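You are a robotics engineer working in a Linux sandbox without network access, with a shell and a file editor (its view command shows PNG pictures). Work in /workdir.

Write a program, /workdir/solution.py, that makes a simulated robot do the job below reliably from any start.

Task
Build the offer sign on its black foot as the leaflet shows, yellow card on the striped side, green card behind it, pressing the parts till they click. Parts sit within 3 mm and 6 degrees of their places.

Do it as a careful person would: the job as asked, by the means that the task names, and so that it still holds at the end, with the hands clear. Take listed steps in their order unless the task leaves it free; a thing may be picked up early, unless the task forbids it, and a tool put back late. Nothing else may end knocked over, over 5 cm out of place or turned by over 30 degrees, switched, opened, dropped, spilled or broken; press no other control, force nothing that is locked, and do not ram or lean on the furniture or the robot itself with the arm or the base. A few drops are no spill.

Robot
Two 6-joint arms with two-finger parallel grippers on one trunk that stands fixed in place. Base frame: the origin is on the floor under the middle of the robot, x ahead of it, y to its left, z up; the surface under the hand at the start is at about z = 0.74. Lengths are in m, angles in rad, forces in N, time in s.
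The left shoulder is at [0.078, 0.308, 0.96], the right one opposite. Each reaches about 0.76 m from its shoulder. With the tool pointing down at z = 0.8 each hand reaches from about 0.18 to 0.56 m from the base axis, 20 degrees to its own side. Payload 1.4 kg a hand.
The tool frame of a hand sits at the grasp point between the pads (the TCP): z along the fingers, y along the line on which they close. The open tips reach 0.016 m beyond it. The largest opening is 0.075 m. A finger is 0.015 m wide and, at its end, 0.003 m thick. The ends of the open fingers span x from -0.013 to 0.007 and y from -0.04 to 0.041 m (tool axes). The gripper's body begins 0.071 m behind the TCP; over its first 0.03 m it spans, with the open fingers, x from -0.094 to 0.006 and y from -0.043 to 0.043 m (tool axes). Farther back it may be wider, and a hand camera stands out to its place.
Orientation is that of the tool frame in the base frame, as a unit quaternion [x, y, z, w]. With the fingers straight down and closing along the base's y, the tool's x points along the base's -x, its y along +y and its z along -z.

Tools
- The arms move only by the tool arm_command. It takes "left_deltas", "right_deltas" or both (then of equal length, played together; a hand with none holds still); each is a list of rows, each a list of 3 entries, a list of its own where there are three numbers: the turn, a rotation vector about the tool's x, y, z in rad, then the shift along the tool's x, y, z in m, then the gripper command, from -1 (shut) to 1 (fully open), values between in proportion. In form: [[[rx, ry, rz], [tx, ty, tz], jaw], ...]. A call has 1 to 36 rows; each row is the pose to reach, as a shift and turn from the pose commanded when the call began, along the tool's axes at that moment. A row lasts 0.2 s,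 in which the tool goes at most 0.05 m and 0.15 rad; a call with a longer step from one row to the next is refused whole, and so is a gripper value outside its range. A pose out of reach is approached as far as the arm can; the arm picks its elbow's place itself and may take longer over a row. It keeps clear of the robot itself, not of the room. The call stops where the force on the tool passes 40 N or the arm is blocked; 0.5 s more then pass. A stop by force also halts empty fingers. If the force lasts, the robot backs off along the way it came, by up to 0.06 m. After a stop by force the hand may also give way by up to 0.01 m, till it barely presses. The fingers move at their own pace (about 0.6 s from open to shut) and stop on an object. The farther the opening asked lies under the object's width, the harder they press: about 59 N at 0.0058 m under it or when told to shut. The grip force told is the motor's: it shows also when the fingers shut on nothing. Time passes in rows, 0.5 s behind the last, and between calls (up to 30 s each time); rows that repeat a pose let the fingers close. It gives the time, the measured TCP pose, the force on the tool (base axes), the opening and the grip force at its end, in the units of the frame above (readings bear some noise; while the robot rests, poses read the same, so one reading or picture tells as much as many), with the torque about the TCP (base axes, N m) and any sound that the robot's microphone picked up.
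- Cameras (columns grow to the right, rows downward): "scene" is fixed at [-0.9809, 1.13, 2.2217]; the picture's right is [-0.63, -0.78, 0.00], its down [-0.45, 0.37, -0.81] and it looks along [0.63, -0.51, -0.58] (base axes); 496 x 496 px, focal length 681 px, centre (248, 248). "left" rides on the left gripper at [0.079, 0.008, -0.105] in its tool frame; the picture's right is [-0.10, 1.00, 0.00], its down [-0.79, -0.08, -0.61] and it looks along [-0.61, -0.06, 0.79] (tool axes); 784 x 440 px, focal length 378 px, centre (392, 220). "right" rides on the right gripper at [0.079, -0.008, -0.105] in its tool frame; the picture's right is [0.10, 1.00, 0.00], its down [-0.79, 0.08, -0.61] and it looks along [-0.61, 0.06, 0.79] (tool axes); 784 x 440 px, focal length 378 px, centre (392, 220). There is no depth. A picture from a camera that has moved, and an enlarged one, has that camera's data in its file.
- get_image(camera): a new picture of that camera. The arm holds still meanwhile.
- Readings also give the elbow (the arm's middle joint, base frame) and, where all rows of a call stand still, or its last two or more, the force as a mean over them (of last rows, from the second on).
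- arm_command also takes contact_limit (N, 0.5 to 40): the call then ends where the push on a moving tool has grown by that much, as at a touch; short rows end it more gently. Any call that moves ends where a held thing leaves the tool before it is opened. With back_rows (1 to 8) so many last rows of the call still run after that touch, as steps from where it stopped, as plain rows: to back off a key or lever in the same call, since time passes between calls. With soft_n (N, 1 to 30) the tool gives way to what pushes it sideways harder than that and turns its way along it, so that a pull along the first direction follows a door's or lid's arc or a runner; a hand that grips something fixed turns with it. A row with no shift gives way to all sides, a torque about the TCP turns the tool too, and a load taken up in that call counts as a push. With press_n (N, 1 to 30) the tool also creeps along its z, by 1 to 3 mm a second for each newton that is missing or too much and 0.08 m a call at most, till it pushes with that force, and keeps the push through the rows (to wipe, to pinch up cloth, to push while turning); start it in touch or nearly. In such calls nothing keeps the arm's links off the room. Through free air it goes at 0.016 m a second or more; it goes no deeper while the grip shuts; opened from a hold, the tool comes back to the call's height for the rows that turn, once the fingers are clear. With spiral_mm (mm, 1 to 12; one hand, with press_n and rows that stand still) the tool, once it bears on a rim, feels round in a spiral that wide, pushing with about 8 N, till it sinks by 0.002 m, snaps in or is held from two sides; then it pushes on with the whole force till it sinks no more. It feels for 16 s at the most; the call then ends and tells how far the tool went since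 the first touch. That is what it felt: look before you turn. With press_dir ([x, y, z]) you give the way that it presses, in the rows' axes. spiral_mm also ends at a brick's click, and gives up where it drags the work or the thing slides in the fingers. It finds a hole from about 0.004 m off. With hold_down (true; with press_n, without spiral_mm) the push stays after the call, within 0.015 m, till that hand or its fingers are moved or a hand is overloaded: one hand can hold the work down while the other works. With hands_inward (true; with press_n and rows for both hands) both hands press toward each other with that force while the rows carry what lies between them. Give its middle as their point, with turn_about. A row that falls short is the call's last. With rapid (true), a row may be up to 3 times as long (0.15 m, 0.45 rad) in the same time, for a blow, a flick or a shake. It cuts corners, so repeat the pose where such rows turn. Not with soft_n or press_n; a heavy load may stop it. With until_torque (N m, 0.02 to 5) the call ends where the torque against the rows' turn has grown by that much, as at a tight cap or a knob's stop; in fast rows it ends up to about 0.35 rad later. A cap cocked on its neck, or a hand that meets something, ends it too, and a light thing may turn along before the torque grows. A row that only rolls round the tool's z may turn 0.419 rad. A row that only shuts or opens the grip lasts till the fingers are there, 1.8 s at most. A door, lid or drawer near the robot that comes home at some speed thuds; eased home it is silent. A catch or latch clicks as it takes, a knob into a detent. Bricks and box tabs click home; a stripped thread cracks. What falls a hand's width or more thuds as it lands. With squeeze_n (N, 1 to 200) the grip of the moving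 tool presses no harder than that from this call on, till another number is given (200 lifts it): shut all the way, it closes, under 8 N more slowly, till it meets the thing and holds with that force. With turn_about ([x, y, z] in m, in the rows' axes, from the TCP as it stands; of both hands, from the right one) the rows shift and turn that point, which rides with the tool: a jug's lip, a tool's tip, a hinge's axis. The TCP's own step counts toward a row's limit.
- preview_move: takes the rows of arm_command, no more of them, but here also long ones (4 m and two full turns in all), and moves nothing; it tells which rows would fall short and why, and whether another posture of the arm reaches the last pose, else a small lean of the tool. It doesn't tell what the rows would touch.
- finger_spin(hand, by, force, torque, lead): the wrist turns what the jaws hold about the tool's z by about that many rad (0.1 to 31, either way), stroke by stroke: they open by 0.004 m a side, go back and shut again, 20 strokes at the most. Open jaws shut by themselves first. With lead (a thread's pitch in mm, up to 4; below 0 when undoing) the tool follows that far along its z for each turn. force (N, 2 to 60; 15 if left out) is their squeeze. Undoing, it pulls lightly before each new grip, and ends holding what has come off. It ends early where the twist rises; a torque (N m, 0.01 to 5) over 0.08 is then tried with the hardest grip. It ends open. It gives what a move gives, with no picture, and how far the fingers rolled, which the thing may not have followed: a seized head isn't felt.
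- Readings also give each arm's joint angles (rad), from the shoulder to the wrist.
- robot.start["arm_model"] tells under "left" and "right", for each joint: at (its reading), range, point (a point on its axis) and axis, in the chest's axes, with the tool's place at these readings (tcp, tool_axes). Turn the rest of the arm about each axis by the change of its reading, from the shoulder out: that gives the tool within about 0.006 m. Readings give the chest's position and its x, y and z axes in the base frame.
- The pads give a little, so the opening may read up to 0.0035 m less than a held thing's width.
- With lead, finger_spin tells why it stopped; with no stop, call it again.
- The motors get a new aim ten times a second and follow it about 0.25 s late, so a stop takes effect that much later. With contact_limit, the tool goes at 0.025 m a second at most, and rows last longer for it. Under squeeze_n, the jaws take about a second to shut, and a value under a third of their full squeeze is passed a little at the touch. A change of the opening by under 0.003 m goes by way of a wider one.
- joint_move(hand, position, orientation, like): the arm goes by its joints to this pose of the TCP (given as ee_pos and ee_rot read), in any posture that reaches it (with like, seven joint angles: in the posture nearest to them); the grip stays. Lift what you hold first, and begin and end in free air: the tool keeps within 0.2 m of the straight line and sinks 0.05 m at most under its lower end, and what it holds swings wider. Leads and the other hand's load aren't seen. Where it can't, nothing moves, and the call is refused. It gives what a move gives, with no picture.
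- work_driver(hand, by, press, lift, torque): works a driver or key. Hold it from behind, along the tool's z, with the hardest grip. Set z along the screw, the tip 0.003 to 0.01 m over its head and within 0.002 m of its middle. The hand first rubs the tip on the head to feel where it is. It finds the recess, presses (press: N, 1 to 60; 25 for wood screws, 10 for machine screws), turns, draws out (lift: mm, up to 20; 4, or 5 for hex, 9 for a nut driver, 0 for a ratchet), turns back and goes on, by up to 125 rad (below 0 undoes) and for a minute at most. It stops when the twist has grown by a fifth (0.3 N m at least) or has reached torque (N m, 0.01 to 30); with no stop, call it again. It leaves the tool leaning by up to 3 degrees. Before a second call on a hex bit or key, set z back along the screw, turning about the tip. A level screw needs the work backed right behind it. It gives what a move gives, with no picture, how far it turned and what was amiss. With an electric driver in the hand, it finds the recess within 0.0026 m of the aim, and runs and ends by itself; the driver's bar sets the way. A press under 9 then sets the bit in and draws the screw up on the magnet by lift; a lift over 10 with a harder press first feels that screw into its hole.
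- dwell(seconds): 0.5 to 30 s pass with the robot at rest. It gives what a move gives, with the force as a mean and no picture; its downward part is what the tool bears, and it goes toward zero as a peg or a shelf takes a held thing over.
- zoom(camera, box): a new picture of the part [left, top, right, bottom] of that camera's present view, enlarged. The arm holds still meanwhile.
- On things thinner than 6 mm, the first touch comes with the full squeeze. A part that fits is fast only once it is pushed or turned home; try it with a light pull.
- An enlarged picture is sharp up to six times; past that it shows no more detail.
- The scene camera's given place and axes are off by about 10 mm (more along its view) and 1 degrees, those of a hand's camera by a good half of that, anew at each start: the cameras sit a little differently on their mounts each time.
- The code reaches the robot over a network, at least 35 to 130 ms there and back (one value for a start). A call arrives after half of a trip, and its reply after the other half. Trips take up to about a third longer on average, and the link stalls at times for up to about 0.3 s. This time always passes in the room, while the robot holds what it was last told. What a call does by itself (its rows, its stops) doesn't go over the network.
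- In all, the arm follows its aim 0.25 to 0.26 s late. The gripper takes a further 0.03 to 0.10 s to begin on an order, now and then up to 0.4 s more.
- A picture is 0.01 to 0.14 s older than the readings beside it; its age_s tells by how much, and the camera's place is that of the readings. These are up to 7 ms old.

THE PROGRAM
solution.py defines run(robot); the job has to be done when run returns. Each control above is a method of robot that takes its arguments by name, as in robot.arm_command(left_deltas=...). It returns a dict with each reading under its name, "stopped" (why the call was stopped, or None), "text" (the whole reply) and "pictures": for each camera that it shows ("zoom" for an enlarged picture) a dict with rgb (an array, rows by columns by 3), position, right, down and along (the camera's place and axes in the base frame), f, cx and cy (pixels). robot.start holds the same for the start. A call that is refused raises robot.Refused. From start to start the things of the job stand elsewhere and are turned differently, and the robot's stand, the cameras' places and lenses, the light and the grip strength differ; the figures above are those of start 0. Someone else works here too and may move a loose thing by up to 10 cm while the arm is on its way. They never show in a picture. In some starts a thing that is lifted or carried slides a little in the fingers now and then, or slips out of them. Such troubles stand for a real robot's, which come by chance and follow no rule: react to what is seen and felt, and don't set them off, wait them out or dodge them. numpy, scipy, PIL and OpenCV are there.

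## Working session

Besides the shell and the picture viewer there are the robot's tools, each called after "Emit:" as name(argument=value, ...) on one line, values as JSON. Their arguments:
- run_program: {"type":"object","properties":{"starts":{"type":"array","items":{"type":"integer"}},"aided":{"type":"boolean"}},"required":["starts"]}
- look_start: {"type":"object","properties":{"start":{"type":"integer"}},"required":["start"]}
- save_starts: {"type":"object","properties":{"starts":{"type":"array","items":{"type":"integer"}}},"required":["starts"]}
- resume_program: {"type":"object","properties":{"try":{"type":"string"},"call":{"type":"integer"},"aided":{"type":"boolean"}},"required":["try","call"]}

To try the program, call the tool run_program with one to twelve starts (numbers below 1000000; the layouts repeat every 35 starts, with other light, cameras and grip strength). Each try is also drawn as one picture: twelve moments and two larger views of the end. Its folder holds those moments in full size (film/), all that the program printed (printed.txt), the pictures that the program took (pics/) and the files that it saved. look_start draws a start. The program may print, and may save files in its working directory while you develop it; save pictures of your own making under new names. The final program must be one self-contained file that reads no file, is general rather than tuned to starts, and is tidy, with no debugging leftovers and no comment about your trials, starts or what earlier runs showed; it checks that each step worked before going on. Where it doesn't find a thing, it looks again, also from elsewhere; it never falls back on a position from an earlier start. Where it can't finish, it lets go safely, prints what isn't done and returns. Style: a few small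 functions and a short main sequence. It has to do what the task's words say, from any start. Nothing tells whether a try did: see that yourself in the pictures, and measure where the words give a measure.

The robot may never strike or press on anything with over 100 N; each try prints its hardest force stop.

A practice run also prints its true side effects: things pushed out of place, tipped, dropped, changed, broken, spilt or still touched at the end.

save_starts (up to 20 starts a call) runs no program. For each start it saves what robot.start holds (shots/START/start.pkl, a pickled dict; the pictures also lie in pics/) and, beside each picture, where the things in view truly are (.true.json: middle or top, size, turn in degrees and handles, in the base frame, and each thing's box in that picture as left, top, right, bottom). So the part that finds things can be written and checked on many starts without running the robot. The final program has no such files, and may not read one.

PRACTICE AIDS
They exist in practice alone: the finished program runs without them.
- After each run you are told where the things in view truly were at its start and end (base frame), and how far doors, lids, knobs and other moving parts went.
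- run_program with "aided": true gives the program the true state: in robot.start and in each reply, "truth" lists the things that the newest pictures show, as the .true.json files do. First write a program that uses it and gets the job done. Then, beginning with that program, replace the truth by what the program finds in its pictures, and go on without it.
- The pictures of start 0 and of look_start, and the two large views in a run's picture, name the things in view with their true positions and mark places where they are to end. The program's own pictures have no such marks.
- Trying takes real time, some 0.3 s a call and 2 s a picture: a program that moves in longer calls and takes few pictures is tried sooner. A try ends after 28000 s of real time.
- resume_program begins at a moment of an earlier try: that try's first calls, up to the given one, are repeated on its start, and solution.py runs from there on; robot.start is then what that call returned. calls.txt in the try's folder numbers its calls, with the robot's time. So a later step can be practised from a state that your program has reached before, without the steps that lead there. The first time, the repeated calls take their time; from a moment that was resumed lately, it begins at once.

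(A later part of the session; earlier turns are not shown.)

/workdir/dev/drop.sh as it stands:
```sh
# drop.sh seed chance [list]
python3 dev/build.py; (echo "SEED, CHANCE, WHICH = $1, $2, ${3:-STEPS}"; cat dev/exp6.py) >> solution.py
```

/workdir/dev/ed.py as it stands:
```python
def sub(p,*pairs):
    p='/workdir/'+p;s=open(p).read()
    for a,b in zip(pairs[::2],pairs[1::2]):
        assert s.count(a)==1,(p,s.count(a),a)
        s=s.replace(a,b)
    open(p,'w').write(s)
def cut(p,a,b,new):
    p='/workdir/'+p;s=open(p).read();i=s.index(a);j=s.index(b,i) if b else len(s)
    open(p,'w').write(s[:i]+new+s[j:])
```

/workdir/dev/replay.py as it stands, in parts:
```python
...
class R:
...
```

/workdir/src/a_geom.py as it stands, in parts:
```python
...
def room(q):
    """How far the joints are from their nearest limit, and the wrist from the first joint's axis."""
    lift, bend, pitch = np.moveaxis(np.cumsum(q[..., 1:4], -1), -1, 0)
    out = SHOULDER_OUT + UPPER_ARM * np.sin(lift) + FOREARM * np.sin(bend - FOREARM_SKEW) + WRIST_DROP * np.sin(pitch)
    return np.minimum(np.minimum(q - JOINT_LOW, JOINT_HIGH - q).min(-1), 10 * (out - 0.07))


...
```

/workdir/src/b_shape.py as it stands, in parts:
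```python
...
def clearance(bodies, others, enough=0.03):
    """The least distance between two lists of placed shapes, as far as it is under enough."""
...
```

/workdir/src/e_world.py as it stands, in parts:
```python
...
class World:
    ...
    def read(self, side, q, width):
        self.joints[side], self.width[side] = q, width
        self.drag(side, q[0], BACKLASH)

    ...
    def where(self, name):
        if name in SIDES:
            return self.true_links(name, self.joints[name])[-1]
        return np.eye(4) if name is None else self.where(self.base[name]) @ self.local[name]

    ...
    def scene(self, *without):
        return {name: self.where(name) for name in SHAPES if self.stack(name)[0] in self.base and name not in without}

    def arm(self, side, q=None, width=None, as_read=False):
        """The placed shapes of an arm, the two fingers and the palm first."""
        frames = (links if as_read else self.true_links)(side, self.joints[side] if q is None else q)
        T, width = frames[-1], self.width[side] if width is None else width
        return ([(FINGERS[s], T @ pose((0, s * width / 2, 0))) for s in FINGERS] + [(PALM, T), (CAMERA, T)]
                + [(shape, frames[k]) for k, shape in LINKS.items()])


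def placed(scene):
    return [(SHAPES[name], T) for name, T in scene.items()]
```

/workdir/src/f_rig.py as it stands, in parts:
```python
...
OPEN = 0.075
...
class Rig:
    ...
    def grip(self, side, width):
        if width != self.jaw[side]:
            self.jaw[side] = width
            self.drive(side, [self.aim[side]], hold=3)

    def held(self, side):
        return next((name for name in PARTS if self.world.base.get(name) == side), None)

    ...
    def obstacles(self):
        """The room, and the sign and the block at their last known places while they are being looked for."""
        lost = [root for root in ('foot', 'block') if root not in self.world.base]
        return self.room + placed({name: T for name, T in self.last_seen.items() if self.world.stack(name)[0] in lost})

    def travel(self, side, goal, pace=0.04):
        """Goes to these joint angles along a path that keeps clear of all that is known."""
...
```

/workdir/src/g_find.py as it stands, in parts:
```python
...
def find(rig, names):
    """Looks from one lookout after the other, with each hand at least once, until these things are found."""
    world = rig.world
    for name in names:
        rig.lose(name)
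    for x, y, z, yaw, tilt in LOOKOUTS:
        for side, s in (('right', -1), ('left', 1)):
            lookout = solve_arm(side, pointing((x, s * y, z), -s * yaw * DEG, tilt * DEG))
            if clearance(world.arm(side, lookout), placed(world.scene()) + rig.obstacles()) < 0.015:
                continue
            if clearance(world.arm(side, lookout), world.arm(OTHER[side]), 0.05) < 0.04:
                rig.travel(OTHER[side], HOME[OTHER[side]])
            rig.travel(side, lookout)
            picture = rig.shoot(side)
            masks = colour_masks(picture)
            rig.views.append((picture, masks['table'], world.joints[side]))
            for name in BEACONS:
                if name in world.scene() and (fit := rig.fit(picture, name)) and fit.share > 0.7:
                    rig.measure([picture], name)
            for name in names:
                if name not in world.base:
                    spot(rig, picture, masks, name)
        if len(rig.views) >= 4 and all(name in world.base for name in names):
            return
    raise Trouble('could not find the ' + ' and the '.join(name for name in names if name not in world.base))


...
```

View /workdir/dev/v.png

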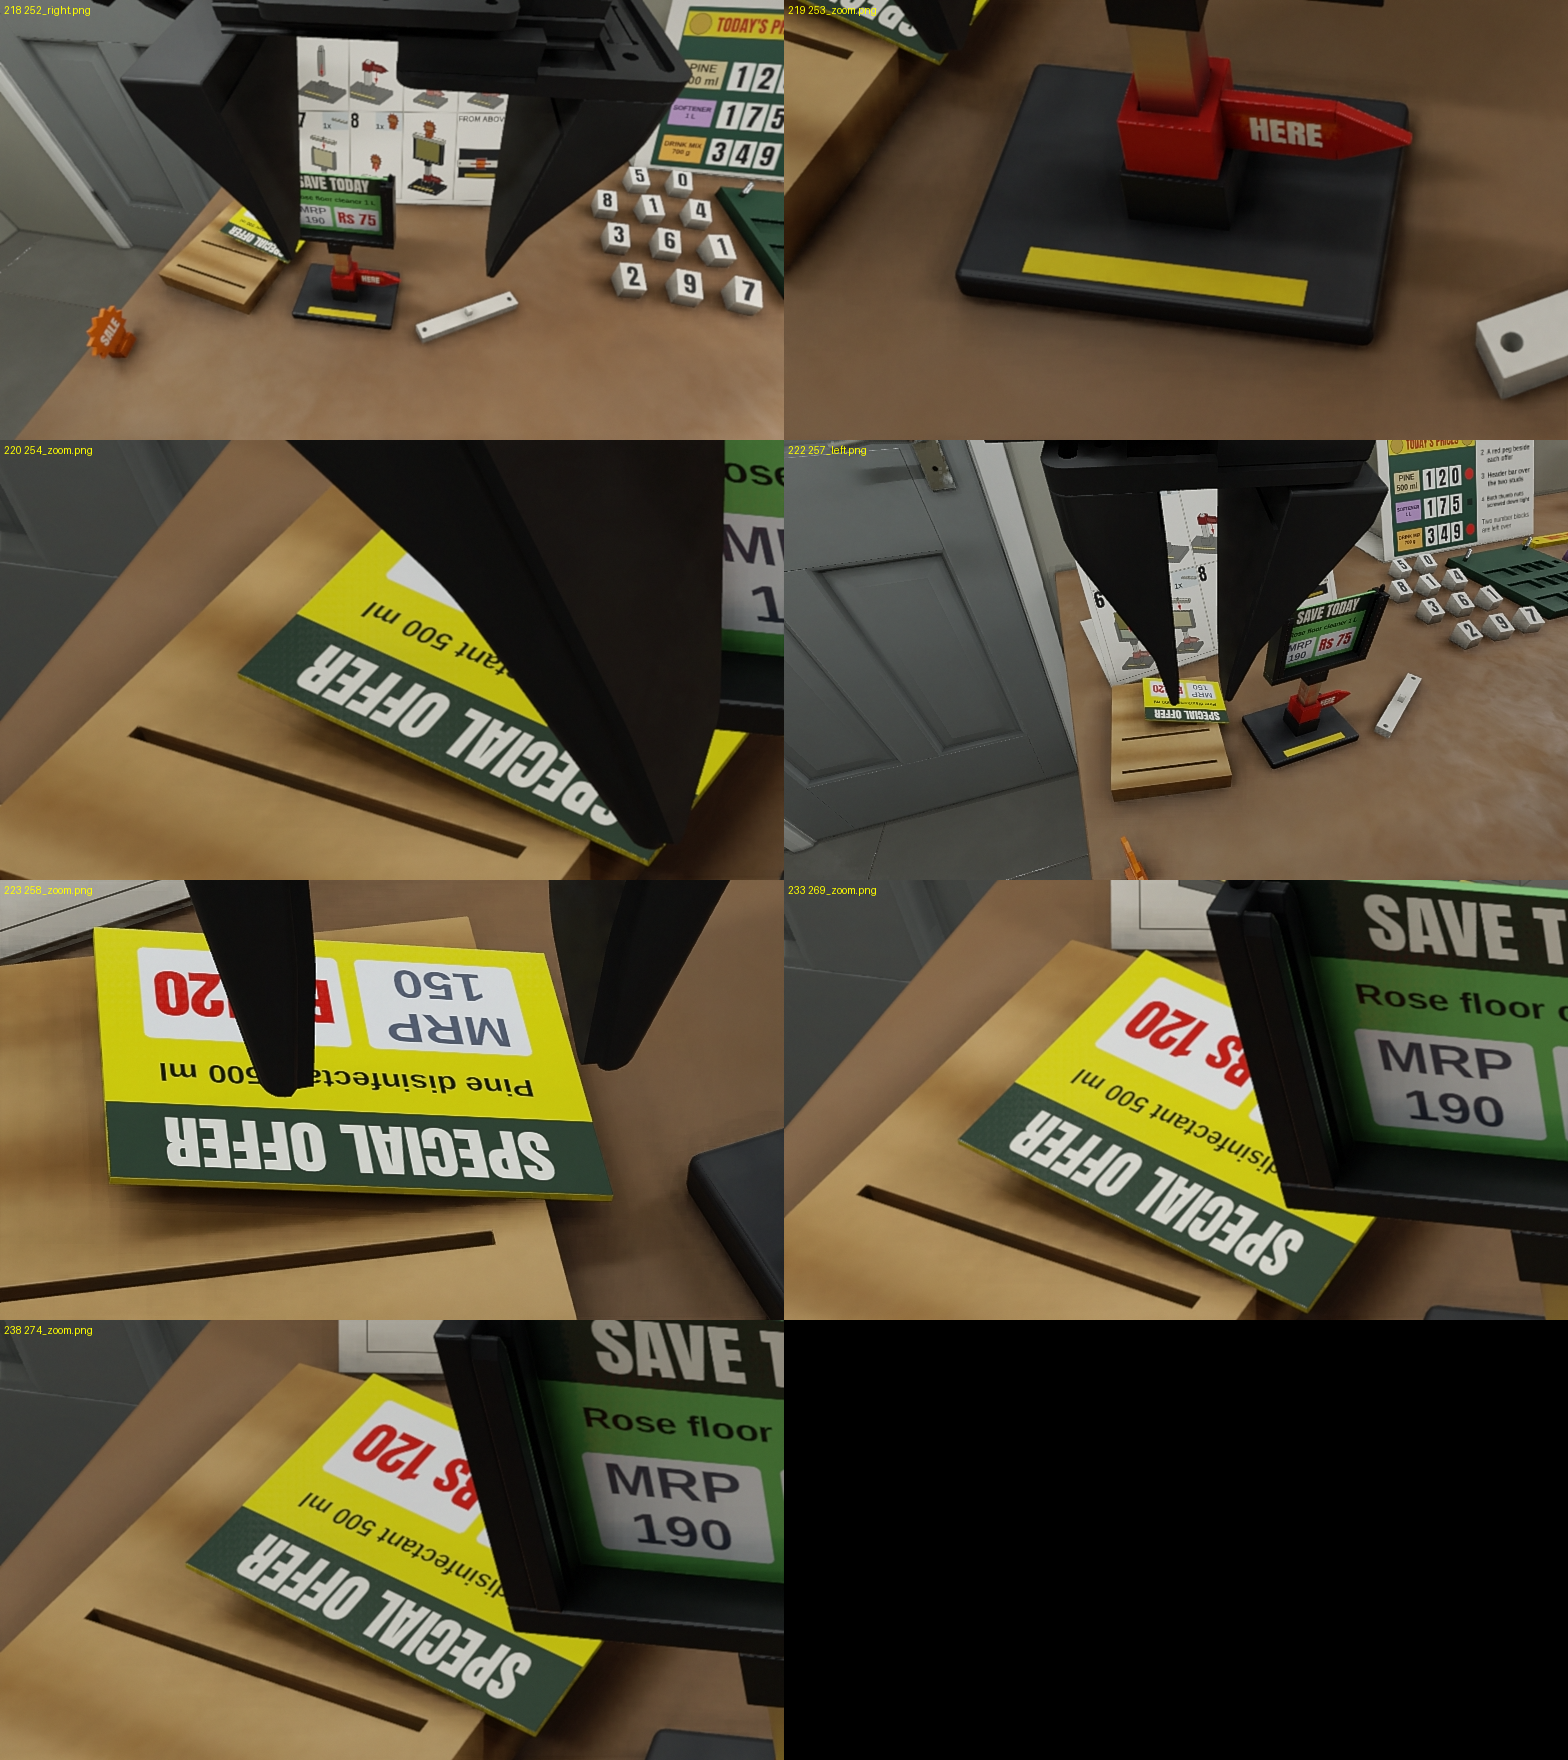

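```bash
cd /workdir && ls -t dev/*.py | head -30 | while read f; do echo "$f: $(head -1 $f | cut -c1-150)"; done; grep -l 'NOTE drop.*card' runs/*/log.txt | sed 's/runs.//; s/.log.txt//' | tr '\n' ' '; echo; cat src/d_see.py
```

```text
dev/cardplan.py: from at import *
dev/aimgap.py: """aimgap.py run side: commanded minus read pose, from the recorded calls alone"""
dev/exp7.py: 
dev/exp6.py: 
dev/sum.py: """sum.py N: short account of the last N runs"""
dev/flip2.py: """flip2.py run to: the current check_way_up on an old run's looks"""
dev/flip.py: """flip.py run name from to: evidence for a part's two ways up in each picture"""
dev/plantest.py: exec(open('dev/lib.py').read())
dev/at.py: """at.py run call: pickles the rig's state at that call to /tmp/rig_<run>_<call>.pkl; load(run, call) gives (module dict, rig) on the current build"""
dev/stat.py: import glob,re,pickle,numpy as np,sys,collections
dev/resid.py: """resid.py run: believed command minus reading, per hand, over the run"""
dev/cat.py: from PIL import Image
dev/ft2.py: exec(open('dev/lib.py').read())
dev/label.py: import sys,copy,numpy as np
dev/tintcmp.py: import sys,copy,numpy as np
dev/falltest.py: exec(open('dev/lib.py').read())
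dev/spot_off.py: """spot_off.py run call name: replays to the wide picture at that call, then runs the current wide-stage finder on it"""
dev/hue_off.py: import pickle,glob
dev/pics.py: """pics.py run call...: the pictures taken at these calls"""
dev/pinchtest.py: __name__='x';exec(open('dev/plantest.py').read())
dev/fall.py: def ground_points(camera, picture, pixels, height=0.0):
dev/exp5.py: def go(rig):
dev/last.py: """last.py run n [cols]: the last n pictures of a run"""
dev/state.py: """state.py run call exp: builds solution.py that resumes with the rig's state at that call and runs dev/<exp>.py's go(rig)"""
dev/exp4.py: 
dev/exp3.py: 
dev/fric.py: exec(open('dev/lib.py').read())
dev/t11.py: from pic import *
dev/armrect.py: import glob,pickle
dev/armview.py: import glob,pickle
042_start2 042_start3 042_start4 043_start2 043_start3 043_start4 043_start8 044_start3 044_start5 044_start6 044_start7 044_start9 054_start100 054_start101 054_start102 054_start103 054_start120 054_start74 054_start77 054_start83 054_start91 054_start94 054_start96 054_start99 
# ---------------------------------------------------------------- edges in pictures

GAMMA = 1.9
FIT_FLOOR = spread(0.1, 0.1, 0.1, 0.12, 0.12, 0.12)


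def camera_pose(data):
    T = pose(data['position'])
    T[:3, :3] = Rotation.from_matrix(np.array([data['right'], data['down'], data['along']]).T).as_matrix()
    return T


class Picture:
    def __init__(self, side, data):
        self.side, self.f, self.middle = side, data['f'], np.array([data['cx'], data['cy']]) - 0.5
        self.rgb = cv2.GaussianBlur(np.asarray(data['rgb'], np.float32) ** GAMMA, (0, 0), 0.9) ** (1 / GAMMA)
        self.size = np.array(self.rgb.shape[1::-1])
        self.grains = {}

    def pixels(self, points):
        return points[..., :2] / np.maximum(points[..., 2:], 1e-3) * self.f + self.middle

    def rays(self, pixels):
        xy = (np.asarray(pixels, float) - self.middle) / self.f
        return np.concatenate([xy, np.ones(xy.shape[:-1] + (1,))], -1)

    def inside(self, pixels, border=0):
        return ((pixels > border) & (pixels < self.size - 1 - border)).all(-1)

    def colours(self, pixels):
        pixels = pixels.astype(np.float32)
        return cv2.remap(self.rgb, pixels[..., 0], pixels[..., 1], cv2.INTER_LINEAR, borderMode=cv2.BORDER_REPLICATE)

    def grain(self, shrink):
        """Per pixel of the shrunk picture, the doubled direction of its edge, as long as the edge is clear."""
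        if shrink not in self.grains:
            small = cv2.resize(self.rgb, None, fx=1 / shrink, fy=1 / shrink, interpolation=cv2.INTER_AREA)
            dx, dy = (cv2.Sobel(small, -1, *d) / 4 / np.sqrt(small.mean(2, keepdims=True) + 15) for d in ((1, 0), (0, 1)))
            xx, yy, xy = (dx * dx).sum(2), (dy * dy).sum(2), (dx * dy).sum(2)
            self.grains[shrink] = cv2.GaussianBlur(np.dstack([xx - yy, 2 * xy]) / (xx + yy + 1.0)[..., None], (0, 0), 0.8)
        return self.grains[shrink]

    def shifts(self, pixels, normals, reach, shrink):
        """The shifts, up to reach, that lay these edge points best on the picture's edges, with their scores."""
        grain, r = self.grain(shrink), int(np.ceil(reach / shrink))
        at = np.round((pixels + 0.5) / shrink - 0.5).astype(int).clip(0, np.array(grain.shape[1::-1]) - 1)
        low, high = at.min(0), at.max(0) + 1
        pattern = np.zeros((high[1] - low[1], high[0] - low[0], 2), np.float32)
        np.add.at(pattern, tuple((at - low).T[::-1]), np.c_[normals[:, 0] ** 2 - normals[:, 1] ** 2, 2 * normals.prod(1)] / len(at))
        field = np.pad(grain, ((r, r), (r, r), (0, 0)))[low[1]:high[1] + 2 * r, low[0]:high[0] + 2 * r]
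        score = cv2.matchTemplate(np.ascontiguousarray(field), pattern, cv2.TM_CCORR)
        y, x = np.nonzero(score == cv2.dilate(score, np.ones((3, 3))))
        return [(np.array([x[k] - r, y[k] - r]) * float(shrink), score[y[k], x[k]]) for k in np.argsort(-score[y, x])[:4]]


class Outline:
    """The edge points of a shape that a picture should show. T and the things that may hide it are in the camera's frame."""

    def __init__(self, picture, shape, T, others, spacing=5.0):
        self.picture = picture
        eye, seen = inv(T)[:3, 3], apply(T, shape.points)
        sight = unit(eye - shape.points)
        face1, face2 = np.sum(shape.n1 * sight, 1), np.sum(shape.n2 * sight, 1)
        rim, sharp = np.minimum(face1, face2) < 0, np.sum(shape.n1 * shape.n2, 1) < 0.8
        at = picture.pixels(seen)
        stride = norm(picture.pixels(apply(T, shape.points + shape.along * shape.step)) - at)
        keep = (np.maximum(face1, face2) > 0) & (rim | shape.mark | (sharp & ~shape.smooth)) & (seen[:, 2] > 0.03)
        k = np.flatnonzero(keep)[np.diff(np.cumsum(stride[keep]) // spacing, prepend=0) > 0]
        k = k[~shape.hides(shape.points[k] + 0.4 * MM * sight[k], eye, -0.02 * MM)]
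        whole = len(k)
        k = k[picture.inside(at[k], 4)]
        for bodies, grow in others:
            k = k[~hidden(seen[k], np.zeros(3), bodies, grow)]
        self.count, self.share = len(k), len(k) / max(whole, 1)
        rim, mark, along, n1, n2, bevel = rim[k, None], shape.mark[k, None], shape.along[k], shape.n1[k], shape.n2[k], shape.bevel[k, None]
        corner = (n1 + n2) / (1.01 + np.sum(n1 * n2, 1, keepdims=True))
        lit = ((abs(n1) - abs(n2)) @ shape.light)[:, None]
        outward = np.where(rim, corner, np.where(mark, np.cross(along, n1), lit * (n2 - n1)))
        across = unit(np.cross(along, sight[k]))
        across *= np.where(np.sum(across * outward, 1, keepdims=True) < 0, -1, 1)
        self.tint = np.where(rim, shape.tint * ~shape.inner[k, None], (mark | (abs(lit) > 0.5)) * np.ones(3))
        self.points = shape.points[k] + bevel * (np.where(rim, across, unit(corner)) - corner)
        self.pixels = picture.pixels(apply(T, self.points))
        square = unit(picture.pixels(apply(T, self.points + along * 0.1 * MM)) - self.pixels)[:, ::-1] * (1, -1)
        self.normals = square * np.sign(np.sum(square * (picture.pixels(apply(T, self.points + across * 0.1 * MM)) - self.pixels), 1))[:, None]
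        scale = picture.f / seen[k, 2]
        self.blur = np.hypot(0.5, scale * (0.12 * MM + (bevel * np.where(rim, 0.15, 0.7))[:, 0]))
        self.worth = np.maximum(spacing, stride[k]) / scale / (12 * MM)

    def motion(self, T):
        """How the points move in the picture with a twist of the shape."""
        seen = apply(T, self.points)
        pull = np.concatenate([np.broadcast_to(np.eye(2), (len(seen), 2, 2)), -seen[:, :2, None] / seen[:, 2:, None]], 2)
        pull = pull * (self.picture.f / seen[:, 2:, None]) @ T[:3, :3]
        return np.concatenate([pull, np.cross(self.points[:, None], pull)], 2)

    def search(self, reach):
        """The strongest steps of colour across each point: where they lie and how clear they are."""
        offsets = np.arange(-reach - 2, reach + 3)
        line = self.pixels[:, None] + self.normals[:, None] * offsets[:, None]
        sideways = (self.normals[:, ::-1] * (1, -1))[:, None]
        profile = sum(self.picture.colours(line + sideways * s) for s in (-2, 0, 2)) / 3
        linear = profile ** GAMMA
        slope = norm(linear[:, 2:] - linear[:, :-2])
        contrast = norm(profile[:, 2:] - profile[:, :-2]) / np.sqrt(profile[:, 1:-1].mean(2) + 15)
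        tinted = np.einsum('nkc,nc->nk', np.log(profile + 10), self.tint)
        fitting = np.where(tinted[:, :-4] - tinted[:, 4:] < -0.01, 0.15, 1.0)
        low, mid, high = slope[:, :-2], slope[:, 1:-1], slope[:, 2:]
        peaks = contrast[:, 1:-1] * ((mid >= low) & (mid > high) & self.picture.inside(line[:, 2:-2], 1))
        best = np.argsort(-peaks * fitting, axis=1)[:, :5]
        low, mid, high, peaks, fitting = (np.take_along_axis(v, best, 1) for v in (low, mid, high, peaks, fitting))
        self.steps = offsets[2:-2][best] + np.clip(0.5 * (low - high) / np.minimum(low - 2 * mid + high, -1e-6), -0.5, 0.5)
        self.clear = fitting * peaks ** 2 / (peaks ** 2 + 0.7 ** 2) * (peaks > 0.25)
        self.clear *= np.minimum(1, 0.15 + peaks / ((peaks * fitting).max(1, keepdims=True) + 1e-6)) ** 0.5

    def misfit(self, T, width):
        """For the shape at T: each point's miss in pixels, and how well an edge backs it."""
        miss = self.steps - np.sum((self.picture.pixels(apply(T, self.points)) - self.pixels) * self.normals, 1)[:, None]
        odds = self.clear * np.exp(-0.5 * miss ** 2 / (width ** 2 + self.blur ** 2)[:, None])
        total = odds.sum(1)
        return (odds * miss).sum(1) / (total + 1e-9), total / (total + 0.25)


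class Fit:
    """A shape's pose in a picture, refined from a guess. expected and doubt are its pose and covariance beforehand."""

    def __init__(self, picture, shape, others, expected, doubt, guess, widths):
        self.T, prior = guess, np.linalg.inv(doubt)
        self.quality = self.score = self.share = self.surprise = 0.0
        for width in widths:
            outline = self.outline = Outline(picture, shape, self.T, others, 4.0 + width)
            if outline.count < 12:
                return
            outline.search(int(3 * width + 5))
            pull = np.einsum('nk,nkj->nj', outline.normals, outline.motion(self.T))
            for _ in range(4):
                miss, backing = outline.misfit(self.T, width)
                weight = backing * outline.worth / (outline.blur ** 2 + 0.25 * (width - widths[-1]) ** 2)
                self.knowledge, off = pull.T @ (pull * weight[:, None]), to_twist(inv(expected) @ self.T)
                self.T = self.T @ from_twist(np.linalg.solve(self.knowledge + prior, pull.T @ (weight * miss) - prior @ off))
        self.quality, self.share, self.surprise = backing.mean(), outline.share, off @ prior @ off
        self.score = backing.sum() / (outline.count + 10) - 0.003 * self.surprise


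def guesses(picture, outline, T, doubt, most=40):
    """Poses at which the outline lies well on the picture's edges, best first, with their scores and coarseness in pixels."""
    root = np.linalg.cholesky(doubt)
    motion = outline.motion(T) @ root
    slide = motion.mean(0)
    back = slide.T @ np.linalg.inv(slide @ slide.T + 0.25 * np.eye(2))
    free = np.eye(6) - back @ slide
    _, sizes, modes = np.linalg.svd(np.einsum('nk,nkj->nj', outline.normals, motion @ free) / np.sqrt(outline.count), full_matrices=False)
    for shrink in (2, 3, 4, 6, 8):
        counts = np.minimum(np.round(2.5 * sizes[:3] / (1.3 * shrink)), 6).astype(int)
        if np.prod(2 * counts + 1) <= most:
            break
    reach, found = min(3.5 * norm(slide).max() + 3, 220), []
    for steps in itertools.product(*[np.arange(-n, n + 1) * 2.5 / (n + 0.5) for n in counts]):
        z = free @ (np.array(steps) @ modes[:3])
        pixels = picture.pixels(apply(T @ from_twist(root @ z), outline.points))
        for shift, score in picture.shifts(pixels, outline.normals, reach, shrink):
            found.append((score - 0.004 * np.sum((z + back @ shift) ** 2), root @ (z + back @ shift), pixels + shift))
    chosen = []
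    for item in sorted(found, key=lambda item: -item[0]):
        if len(chosen) < 5 and all(np.mean(norm(item[2] - other[2])) > 2 * shrink for other in chosen):
            chosen.append(item)
    return [(score, T @ from_twist(twist), shrink) for score, twist, _ in chosen]


def locate(picture, shape, T, doubt, others):
    """The best fit of a shape that is expected at T, or None where the picture would not show it.

    What rival fits of nearly the same merit dispute is left in doubt.
    """
    outline = Outline(picture, shape, T, others)
    if outline.count < 20:
        return None
    starts = [(T, 2)] + [(guess, shrink) for _, guess, shrink in guesses(picture, outline, T, doubt)]
    fits = [Fit(picture, shape, others, T, doubt, guess, (1.5 * shrink, 0.6 * shrink + 0.6, 1.0)) for guess, shrink in starts]
    first = max(fits, key=lambda fit: fit.score)
    best = Fit(picture, shape, others, T, doubt, first.T, (1.2, 0.8))
    if best.quality:
        rivals = [(np.exp((fit.score - first.score) / 0.02), to_twist(inv(first.T) @ fit.T)) for fit in fits if fit.score > first.score - 0.1]
        floor = np.diag(FIT_FLOOR ** 2) + sum(odds * np.outer(d, d) for odds, d in rivals) / sum(odds for odds, _ in rivals)
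        prior, trust = np.linalg.inv(doubt), np.linalg.inv(np.eye(6) + best.knowledge @ floor)
        best.doubt = np.linalg.inv(prior + trust @ best.knowledge)
        best.T = T @ from_twist(best.doubt @ trust @ (prior + best.knowledge) @ to_twist(inv(T) @ best.T))
    return best
```

```bash
cd /workdir && PYTHONPATH=dev:$PYTHONPATH python3 - <<'E'
from ed import *
sub('src/g_find.py',
"if clearance(world.arm(side, lookout), placed(world.scene()) + rig.obstacles()) < 0.015:","if clearance(world.arm(side, lookout, OPEN), placed(world.scene()) + rig.obstacles()) < 0.015:",
"""            rig.travel(side, lookout)
""","""            rig.travel(side, lookout)
            rig.grip(side, 0.0 if rig.held(side) else OPEN)
""")
E
cat > dev/mkfall.py <<'E'
"""mkfall.py run: pickles the state at each wide look for a fallen part, with what the search finally gave"""
import sys,pickle,copy,os
run=sys.argv[1];sys.argv=['x','/workdir/runs/'+run]
src=open('/workdir/dev/replay.py').read().split("open('/tmp/replay.txt'")[0]
head,tail=src.split("try:G['run'](R())")
exec(head)
CASES,OPEN_=[],[]
spot0,find0,close0=G['spot'],G['find'],G['close_on']
def spot(rig,picture,masks,name):
    if name in G['STEPS'] and name in rig.last_seen:
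        c=dict(run=run,call=len(G['CALLS']),name=name,world=copy.deepcopy(vars(rig.world)),last_seen=dict(rig.last_seen),leaflet=rig.room[2][1],
               picture={k:v for k,v in vars(picture).items() if k!='grains'},found=None,sure=False)
        c['picture']['rgb']=c['picture']['rgb'].astype('float16');CASES.append(c);OPEN_.append(c)
    spot0(rig,picture,masks,name)
def find(rig,names):
    OPEN_.clear()
    try:find0(rig,names)
    finally:
        for c in OPEN_:
            if c['name'] in rig.world.base:c['found']=rig.world.where(c['name'])
G['spot'],G['find']=spot,find
try:G['run'](R())
except End:pass
os.makedirs('/workdir/dev/falls',exist_ok=True)
pickle.dump(CASES,open(f'/workdir/dev/falls/{run}.pkl','wb'));print(run,len(CASES),len(G['CALLS']))
E
(ls -d runs/054_* runs/053_* runs/055_start216 runs/055_start217 | sed 's/runs.//' | xargs -P 2 -n 1 nice python3 dev/mkfall.py > /tmp/mkfall.txt 2>&1 &) ; cat dev/exp6.py; sh dev/drop.sh 7 1.0 "['green card', 'yellow card']"
```

```text
plain_bring, DROPPED = bring, set()
def bring(rig, name):
    world, side = rig.world, rig.world.carrier(name)
    rnd = np.random.default_rng([int(abs(rig.robot.start['left_ee_pos'][0]) * 1e4), STEPS.index(name), SEED])
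    if name not in DROPPED and name in WHICH and rnd.random() < CHANCE:
        DROPPED.add(name)
        path = [world.joints[side]] + find_path(rig, side, world.joints_for(side, over_seat(world, name, PARTS[name].clear + 0.014)))
        fine = np.vstack([np.linspace(a, b, int(abs(a - b).max() / 0.05) + 2) for a, b in zip(path, path[1:])])
        rig.drive(side, list(fine[1:2 + int(rnd.uniform(0.05, 0.8) * len(fine))]), 0.03)
        log('NOTE drop', name, world.where(name)[:3, 3])
        rig.grip(side, min(OPEN, world.width[side] + 0.035)); rig.grip(side, 0.0)
        raise Trouble('dropped')
    plain_bring(rig, name)
1995 lines
```

Emit:
run_program(starts=[222,223,224,225,226,227,228,229])

```text
start 222: the program ran to its end; ended at 703 s after 327 calls; force stops 0; side effects: none; picture: runs/056_start222/film.png
truly, at the start (base frame, m): sign foot middle [0.478, -0.172, 0.757], turned 83.0 degrees; pointer arrow middle [0.469, -0.06, 0.751], turned -166.0 degrees; green offer card middle [0.428, 0.054, 0.782], turned -91.0 degrees; yellow offer card middle [0.473, 0.053, 0.782], turned -91.0 degrees; sign stem middle [0.398, -0.117, 0.784], turned -128.0 degrees; card frame middle [0.536, 0.052, 0.817], turned -91.0 degrees; top rail middle [0.299, -0.143, 0.75], turned 142.0 degrees; sale star middle [0.392, -0.288, 0.771], turned -81.0 degrees; number two block middle [0.51, -0.444, 0.756], turned -85.0 degrees; parts block middle [0.486, 0.053, 0.758], turned -91.0 degrees; number three block middle [0.582, -0.444, 0.756], turned -91.0 degrees; number nine block middle [0.51, -0.507, 0.756], turned -94.0 degrees; offer sign leaflet middle [0.721, -0.138, 0.873], turned -81.0 degrees; number six block middle [0.582, -0.507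, 0.756], turned -94.0 degrees
truly, at the end (base frame, m): sign foot middle [0.478, -0.172, 0.757], turned 83.0 degrees; pointer arrow middle [0.481, -0.146, 0.785], turned 83.0 degrees; green offer card middle [0.45, 0.047, 0.79], turned -91.0 degrees; yellow offer card middle [0.474, 0.053, 0.782], turned -91.0 degrees; sign stem middle [0.478, -0.172, 0.8], turned 173.0 degrees; card frame middle [0.478, -0.172, 0.884], turned -97.0 degrees; top rail middle [0.299, -0.143, 0.75], turned 142.0 degrees; sale star middle [0.392, -0.288, 0.771], turned -81.0 degrees; number two block middle [0.51, -0.444, 0.756], turned -85.0 degrees; number nine block middle [0.51, -0.507, 0.756], turned -94.0 degrees; number seven block middle [0.51, -0.57, 0.756], turned -99.0 degrees; number three block middle [0.582, -0.444, 0.756], turned -91.0 degrees; number six block middle [0.582, -0.507, 0.756], turned -94.0 degrees
Not set: green card, yellow card, rail, star (no way to take hold of the green card).

start 223: the program ran to its end; ended at 757 s after 338 calls; force stops 0; side effects: none; picture: runs/056_start223/film.png
truly, at the start (base frame, m): sign foot middle [0.366, -0.158, 0.757], turned -166.0 degrees; green offer card middle [0.42, -0.009, 0.782], turned -93.0 degrees; yellow offer card middle [0.465, -0.011, 0.782], turned -93.0 degrees; sign stem middle [0.341, -0.265, 0.784], turned -109.0 degrees; card frame middle [0.529, -0.015, 0.817], turned -93.0 degrees; top rail middle [0.48, -0.301, 0.75], turned 161.0 degrees; sale star middle [0.235, -0.207, 0.771], turned -113.0 degrees; number two block middle [0.51, -0.494, 0.756], turned -85.0 degrees; number nine block middle [0.51, -0.557, 0.756], turned -94.0 degrees; number three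 block middle [0.582, -0.494, 0.756], turned -91.0 degrees; number seven block middle [0.51, -0.62, 0.756], turned -99.0 degrees; number six block middle [0.582, -0.557, 0.756], turned -94.0 degrees; parts block middle [0.479, -0.012, 0.758], turned -93.0 degrees
truly, at the end (base frame, m): sign foot middle [0.365, -0.169, 0.757], turned 135.0 degrees; pointer arrow middle [0.346, -0.151, 0.785], turned 137.0 degrees; green offer card middle [0.412, -0.13, 0.749], turned 142.0 degrees; yellow offer card middle [0.466, -0.01, 0.782], turned -93.0 degrees; sign stem middle [0.365, -0.169, 0.8], turned -136.0 degrees; card frame middle [0.365, -0.169, 0.884], turned 135.0 degrees; top rail middle [0.48, -0.301, 0.75], turned 161.0 degrees; sale star middle [0.235, -0.207, 0.771], turned -113.0 degrees; number two block middle [0.51, -0.494, 0.756], turned -85.0 degrees; number nine block middle [0.51, -0.557, 0.756], turned -94.0 degrees; number seven block middle [0.51, -0.62, 0.756], turned -99.0 degrees; number three block middle [0.582, -0.494, 0.756], turned -91.0 degrees; number six block middle [0.582, -0.557, 0.756], turned -94.0 degrees
Not set: green card, yellow card, rail, star (no way to take hold of the green card).

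start 224: the program ran to its end; ended at 930 s after 472 calls; force stops 0; side effects: none; picture: runs/056_start224/film.png
truly, at the start (base frame, m): sign foot middle [0.515, -0.094, 0.757], turned -99.0 degrees; pointer arrow middle [0.312, -0.044, 0.751], turned 119.0 degrees; green offer card middle [0.447, 0.082, 0.782], turned -96.0 degrees; yellow offer card middle [0.491, 0.078, 0.782], turned -96.0 degrees; sign stem middle [0.405, -0.155, 0.784], turned -79.0 degrees; card frame middle [0.555, 0.071, 0.817], turned -96.0 degrees; top rail middle [0.371, -0.239, 0.75], turned -127.0 degrees; sale star middle [0.6, -0.096, 0.771], turned 73.0 degrees; number two block middle [0.56, -0.394, 0.756], turned -85.0 degrees; number nine block middle [0.56, -0.457, 0.756], turned -94.0 degrees; number three block middle [0.632, -0.394, 0.756], turned -91.0 degrees; number seven block middle [0.56, -0.52, 0.756], turned -99.0 degrees; number six block middle [0.632, -0.457, 0.756], turned -94.0 degrees; parts block middle [0.505, 0.076, 0.758], turned -96.0 degrees; number one block middle [0.632, -0.52, 0.756], turned -83.0 degrees; number eight block middle [0.704, -0.394, 0.756], turned -91.0 degrees
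truly, at the end (base frame, m): sign foot middle [0.421, -0.067, 0.757], turned 170.0 degrees; pointer arrow middle [0.395, -0.062, 0.785], turned 170.0 degrees; green offer card middle [0.42, -0.072, 0.892], turned -10.0 degrees; yellow offer card middle [0.421, -0.063, 0.892], turned 170.0 degrees; sign stem middle [0.421, -0.067, 0.8], turned -100.0 degrees; card frame middle [0.421, -0.067, 0.884], turned 170.0 degrees; top rail middle [0.421, -0.067, 0.94], turned 170.0 degrees; sale star middle [0.421, -0.067, 0.973], turned -10.0 degrees; number nine block middle [0.56, -0.457, 0.756], turned -94.0 degrees; number two block middle [0.56, -0.394, 0.756], turned -85.0 degrees; number seven block middle [0.56, -0.52, 0.756], turned -99.0 degrees
The sign is built.

start 225: the program ran to its end; ended at 1555 s after 712 calls; force stops 1, the hardest at 46 N; side effects: none; picture: runs/056_start225/film.png
truly, at the start (base frame, m): sign foot middle [0.461, 0.058, 0.757], turned 25.0 degrees; pointer arrow middle [0.305, 0.054, 0.751], turned -75.0 degrees; green offer card middle [0.36, 0.224, 0.782], turned -92.0 degrees; yellow offer card middle [0.405, 0.223, 0.782], turned -92.0 degrees; sign stem middle [0.377, -0.042, 0.784], turned -117.0 degrees; card frame middle [0.469, 0.221, 0.817], turned -92.0 degrees; top rail middle [0.343, -0.151, 0.75], turned 120.0 degrees; sale star middle [0.517, -0.087, 0.771], turned -79.0 degrees; parts block middle [0.419, 0.222, 0.758], turned -92.0 degrees; number seven block middle [0.56, -0.42, 0.756], turned -99.0 degrees; number nine block middle [0.56, -0.357, 0.756], turned -94.0 degrees; number two block middle [0.56, -0.294, 0.756], turned -85.0 degrees
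truly, at the end (base frame, m): sign foot middle [0.417, 0.091, 0.757], turned -1.0 degrees; pointer arrow middle [0.443, 0.091, 0.785], turned -1.0 degrees; green offer card middle [0.418, 0.095, 0.892], turned -2.0 degrees; yellow offer card middle [0.417, 0.088, 0.892], turned 179.0 degrees; sign stem middle [0.417, 0.091, 0.8], turned -91.0 degrees; card frame middle [0.417, 0.091, 0.884], turned -1.0 degrees; top rail middle [0.417, 0.091, 0.94], turned 179.0 degrees; sale star middle [0.417, 0.091, 0.973], turned -1.0 degrees; parts block middle [0.42, 0.221, 0.758], turned -91.0 degrees; number seven block middle [0.56, -0.42, 0.756], turned -99.0 degrees; number nine block middle [0.56, -0.357, 0.756], turned -94.0 degrees; number two block middle [0.56, -0.294, 0.756], turned -85.0 degrees
The sign is built.

start 226: the program ran to its end; ended at 636 s after 280 calls; force stops 0; side effects: none; picture: runs/056_start226/film.png
truly, at the start (base frame, m): sign foot middle [0.444, 0.04, 0.757], turned 124.0 degrees; pointer arrow middle [0.281, 0.196, 0.751], turned -11.0 degrees; green offer card middle [0.378, 0.211, 0.782], turned -84.0 degrees; yellow offer card middle [0.423, 0.216, 0.782], turned -84.0 degrees; sign stem middle [0.385, -0.081, 0.784], turned -121.0 degrees; card frame middle [0.486, 0.223, 0.817], turned -84.0 degrees; top rail middle [0.294, -0.027, 0.75], turned 72.0 degrees; sale star middle [0.443, -0.088, 0.771], turned 90.0 degrees; parts block middle [0.436, 0.217, 0.758], turned -84.0 degrees; number two block middle [0.51, -0.294, 0.756], turned -85.0 degrees; number nine block middle [0.51, -0.357, 0.756], turned -94.0 degrees; number three block middle [0.582, -0.294, 0.756], turned -91.0 degrees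; offer sign leaflet middle [0.704, 0.008, 0.873], turned -101.0 degrees; number six block middle [0.582, -0.357, 0.756], turned -94.0 degrees; number seven block middle [0.51, -0.42, 0.756], turned -99.0 degrees; number eight block middle [0.654, -0.294, 0.756], turned -91.0 degrees
truly, at the end (base frame, m): sign foot middle [0.398, 0.062, 0.757], turned 15.0 degrees; pointer arrow middle [0.423, 0.069, 0.785], turned 17.0 degrees; green offer card middle [0.371, 0.111, 0.754], turned 6.0 degrees; yellow offer card middle [0.423, 0.216, 0.782], turned -84.0 degrees; sign stem middle [0.398, 0.062, 0.8], turned -75.0 degrees; card frame middle [0.398, 0.062, 0.884], turned 15.0 degrees; top rail middle [0.294, -0.027, 0.75], turned 72.0 degrees; sale star middle [0.443, -0.088, 0.771], turned 90.0 degrees; number seven block middle [0.51, -0.42, 0.756], turned -99.0 degrees; number nine block middle [0.51, -0.357, 0.756], turned -94.0 degrees; number two block middle [0.51, -0.294, 0.756], turned -85.0 degrees; parts block middle [0.436, 0.217, 0.758], turned -84.0 degrees; number one block middle [0.582, -0.42, 0.756], turned -83.0 degrees; number six block middle [0.582, -0.357, 0.756], turned -94.0 degrees
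Not set: green card, yellow card, rail, star (the green card is not where it was).

start 227: the program ran to its end; ended at 754 s after 333 calls; force stops 0; side effects: none; picture: runs/056_start227/film.png
truly, at the start (base frame, m): sign foot middle [0.512, -0.107, 0.757], turned -101.0 degrees; pointer arrow middle [0.292, 0.124, 0.751], turned 4.0 degrees; green offer card middle [0.413, 0.057, 0.782], turned -78.0 degrees; yellow offer card middle [0.457, 0.066, 0.782], turned -78.0 degrees; sign stem middle [0.375, -0.143, 0.784], turned -106.0 degrees; card frame middle [0.519, 0.079, 0.817], turned -78.0 degrees; top rail middle [0.408, -0.208, 0.75], turned -175.0 degrees; sale star middle [0.604, -0.173, 0.771], turned 88.0 degrees; number two block middle [0.56, -0.444, 0.756], turned -85.0 degrees; number nine block middle [0.56, -0.507, 0.756], turned -94.0 degrees; parts block middle [0.47, 0.069, 0.758], turned -78.0 degrees; number three block middle [0.632, -0.444, 0.756], turned -91.0 degrees
truly, at the end (base frame, m): sign foot middle [0.339, -0.038, 0.757], turned -61.0 degrees; pointer arrow middle [0.351, -0.062, 0.785], turned -61.0 degrees; green offer card middle [0.342, -0.036, 0.892], turned -61.0 degrees; yellow offer card middle [0.356, 0.011, 0.764], turned -56.0 degrees; sign stem middle [0.339, -0.038, 0.8], turned -61.0 degrees; card frame middle [0.339, -0.038, 0.884], turned -61.0 degrees; top rail middle [0.408, -0.208, 0.75], turned -175.0 degrees; sale star middle [0.604, -0.173, 0.771], turned 88.0 degrees; number two block middle [0.56, -0.444, 0.756], turned -85.0 degrees; number nine block middle [0.56, -0.507, 0.756], turned -94.0 degrees; number seven block middle [0.56, -0.57, 0.756], turned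 -99.0 degrees
Not set: yellow card, rail, star (the right arm was stopped: out of reach).

start 228: the program ran to its end; ended at 941 s after 382 calls; force stops 0; side effects: none; picture: runs/056_start228/film.png
truly, at the start (base frame, m): sign foot middle [0.581, -0.145, 0.757], turned -98.0 degrees; pointer arrow middle [0.404, -0.011, 0.751], turned -129.0 degrees; green offer card middle [0.487, 0.063, 0.782], turned -89.0 degrees; yellow offer card middle [0.532, 0.064, 0.782], turned -89.0 degrees; sign stem middle [0.465, -0.186, 0.784], turned -79.0 degrees; card frame middle [0.596, 0.065, 0.817], turned -89.0 degrees; top rail middle [0.425, -0.13, 0.75], turned -174.0 degrees; sale star middle [0.405, -0.278, 0.771], turned -45.0 degrees; number two block middle [0.61, -0.444, 0.756], turned -85.0 degrees; parts block middle [0.546, 0.064, 0.758], turned -89.0 degrees
truly, at the end (base frame, m): sign foot middle [0.533, -0.25, 0.757], turned -150.0 degrees; pointer arrow middle [0.51, -0.263, 0.785], turned -151.0 degrees; green offer card middle [0.528, -0.174, 0.748], turned -135.0 degrees; yellow offer card middle [0.532, 0.063, 0.782], turned -89.0 degrees; sign stem middle [0.533, -0.25, 0.8], turned -60.0 degrees; card frame middle [0.533, -0.25, 0.884], turned -150.0 degrees; top rail middle [0.439, -0.055, 0.75], turned -149.0 degrees; sale star middle [0.405, -0.278, 0.771], turned -45.0 degrees
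Not set: green card, yellow card, rail, star (the green card is not where it was).

start 229: the program ran to its end; ended at 1079 s after 500 calls; force stops 0; side effects: none; picture: runs/056_start229/film.png
truly, at the start (base frame, m): sign foot middle [0.534, -0.089, 0.757], turned -19.0 degrees; pointer arrow middle [0.322, -0.055, 0.751], turned -168.0 degrees; green offer card middle [0.415, 0.093, 0.782], turned -85.0 degrees; yellow offer card middle [0.46, 0.096, 0.782], turned -85.0 degrees; sign stem middle [0.433, -0.058, 0.784], turned -69.0 degrees; card frame middle [0.523, 0.101, 0.817], turned -85.0 degrees; top rail middle [0.359, -0.253, 0.75], turned -115.0 degrees; sale star middle [0.388, -0.129, 0.771], turned 31.0 degrees; number two block middle [0.56, -0.394, 0.756], turned -85.0 degrees; parts block middle [0.474, 0.097, 0.758], turned -85.0 degrees; number nine block middle [0.56, -0.457, 0.756], turned -94.0 degrees; number three block middle [0.632, -0.394, 0.756], turned -91.0 degrees; number seven block middle [0.56, -0.52, 0.756], turned -99.0 degrees; number six block middle [0.632, -0.457, 0.756], turned -94.0 degrees
truly, at the end (base frame, m): sign foot middle [0.502, -0.155, 0.757], turned -136.0 degrees; pointer arrow middle [0.483, -0.174, 0.785], turned -136.0 degrees; green offer card middle [0.505, -0.159, 0.892], turned -135.0 degrees; yellow offer card middle [0.507, -0.041, 0.741], turned -137.0 degrees; sign stem middle [0.502, -0.155, 0.8], turned -46.0 degrees; card frame middle [0.502, -0.155, 0.884], turned -135.0 degrees; top rail middle [0.359, -0.253, 0.75], turned -115.0 degrees; sale star middle [0.388, -0.129, 0.771], turned 31.0 degrees; number nine block middle [0.56, -0.457, 0.756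], turned -94.0 degrees; number two block middle [0.56, -0.394, 0.756], turned -85.0 degrees; number seven block middle [0.56, -0.52, 0.756], turned -99.0 degrees
Not set: yellow card, rail, star (no way to take hold of the yellow card).
```

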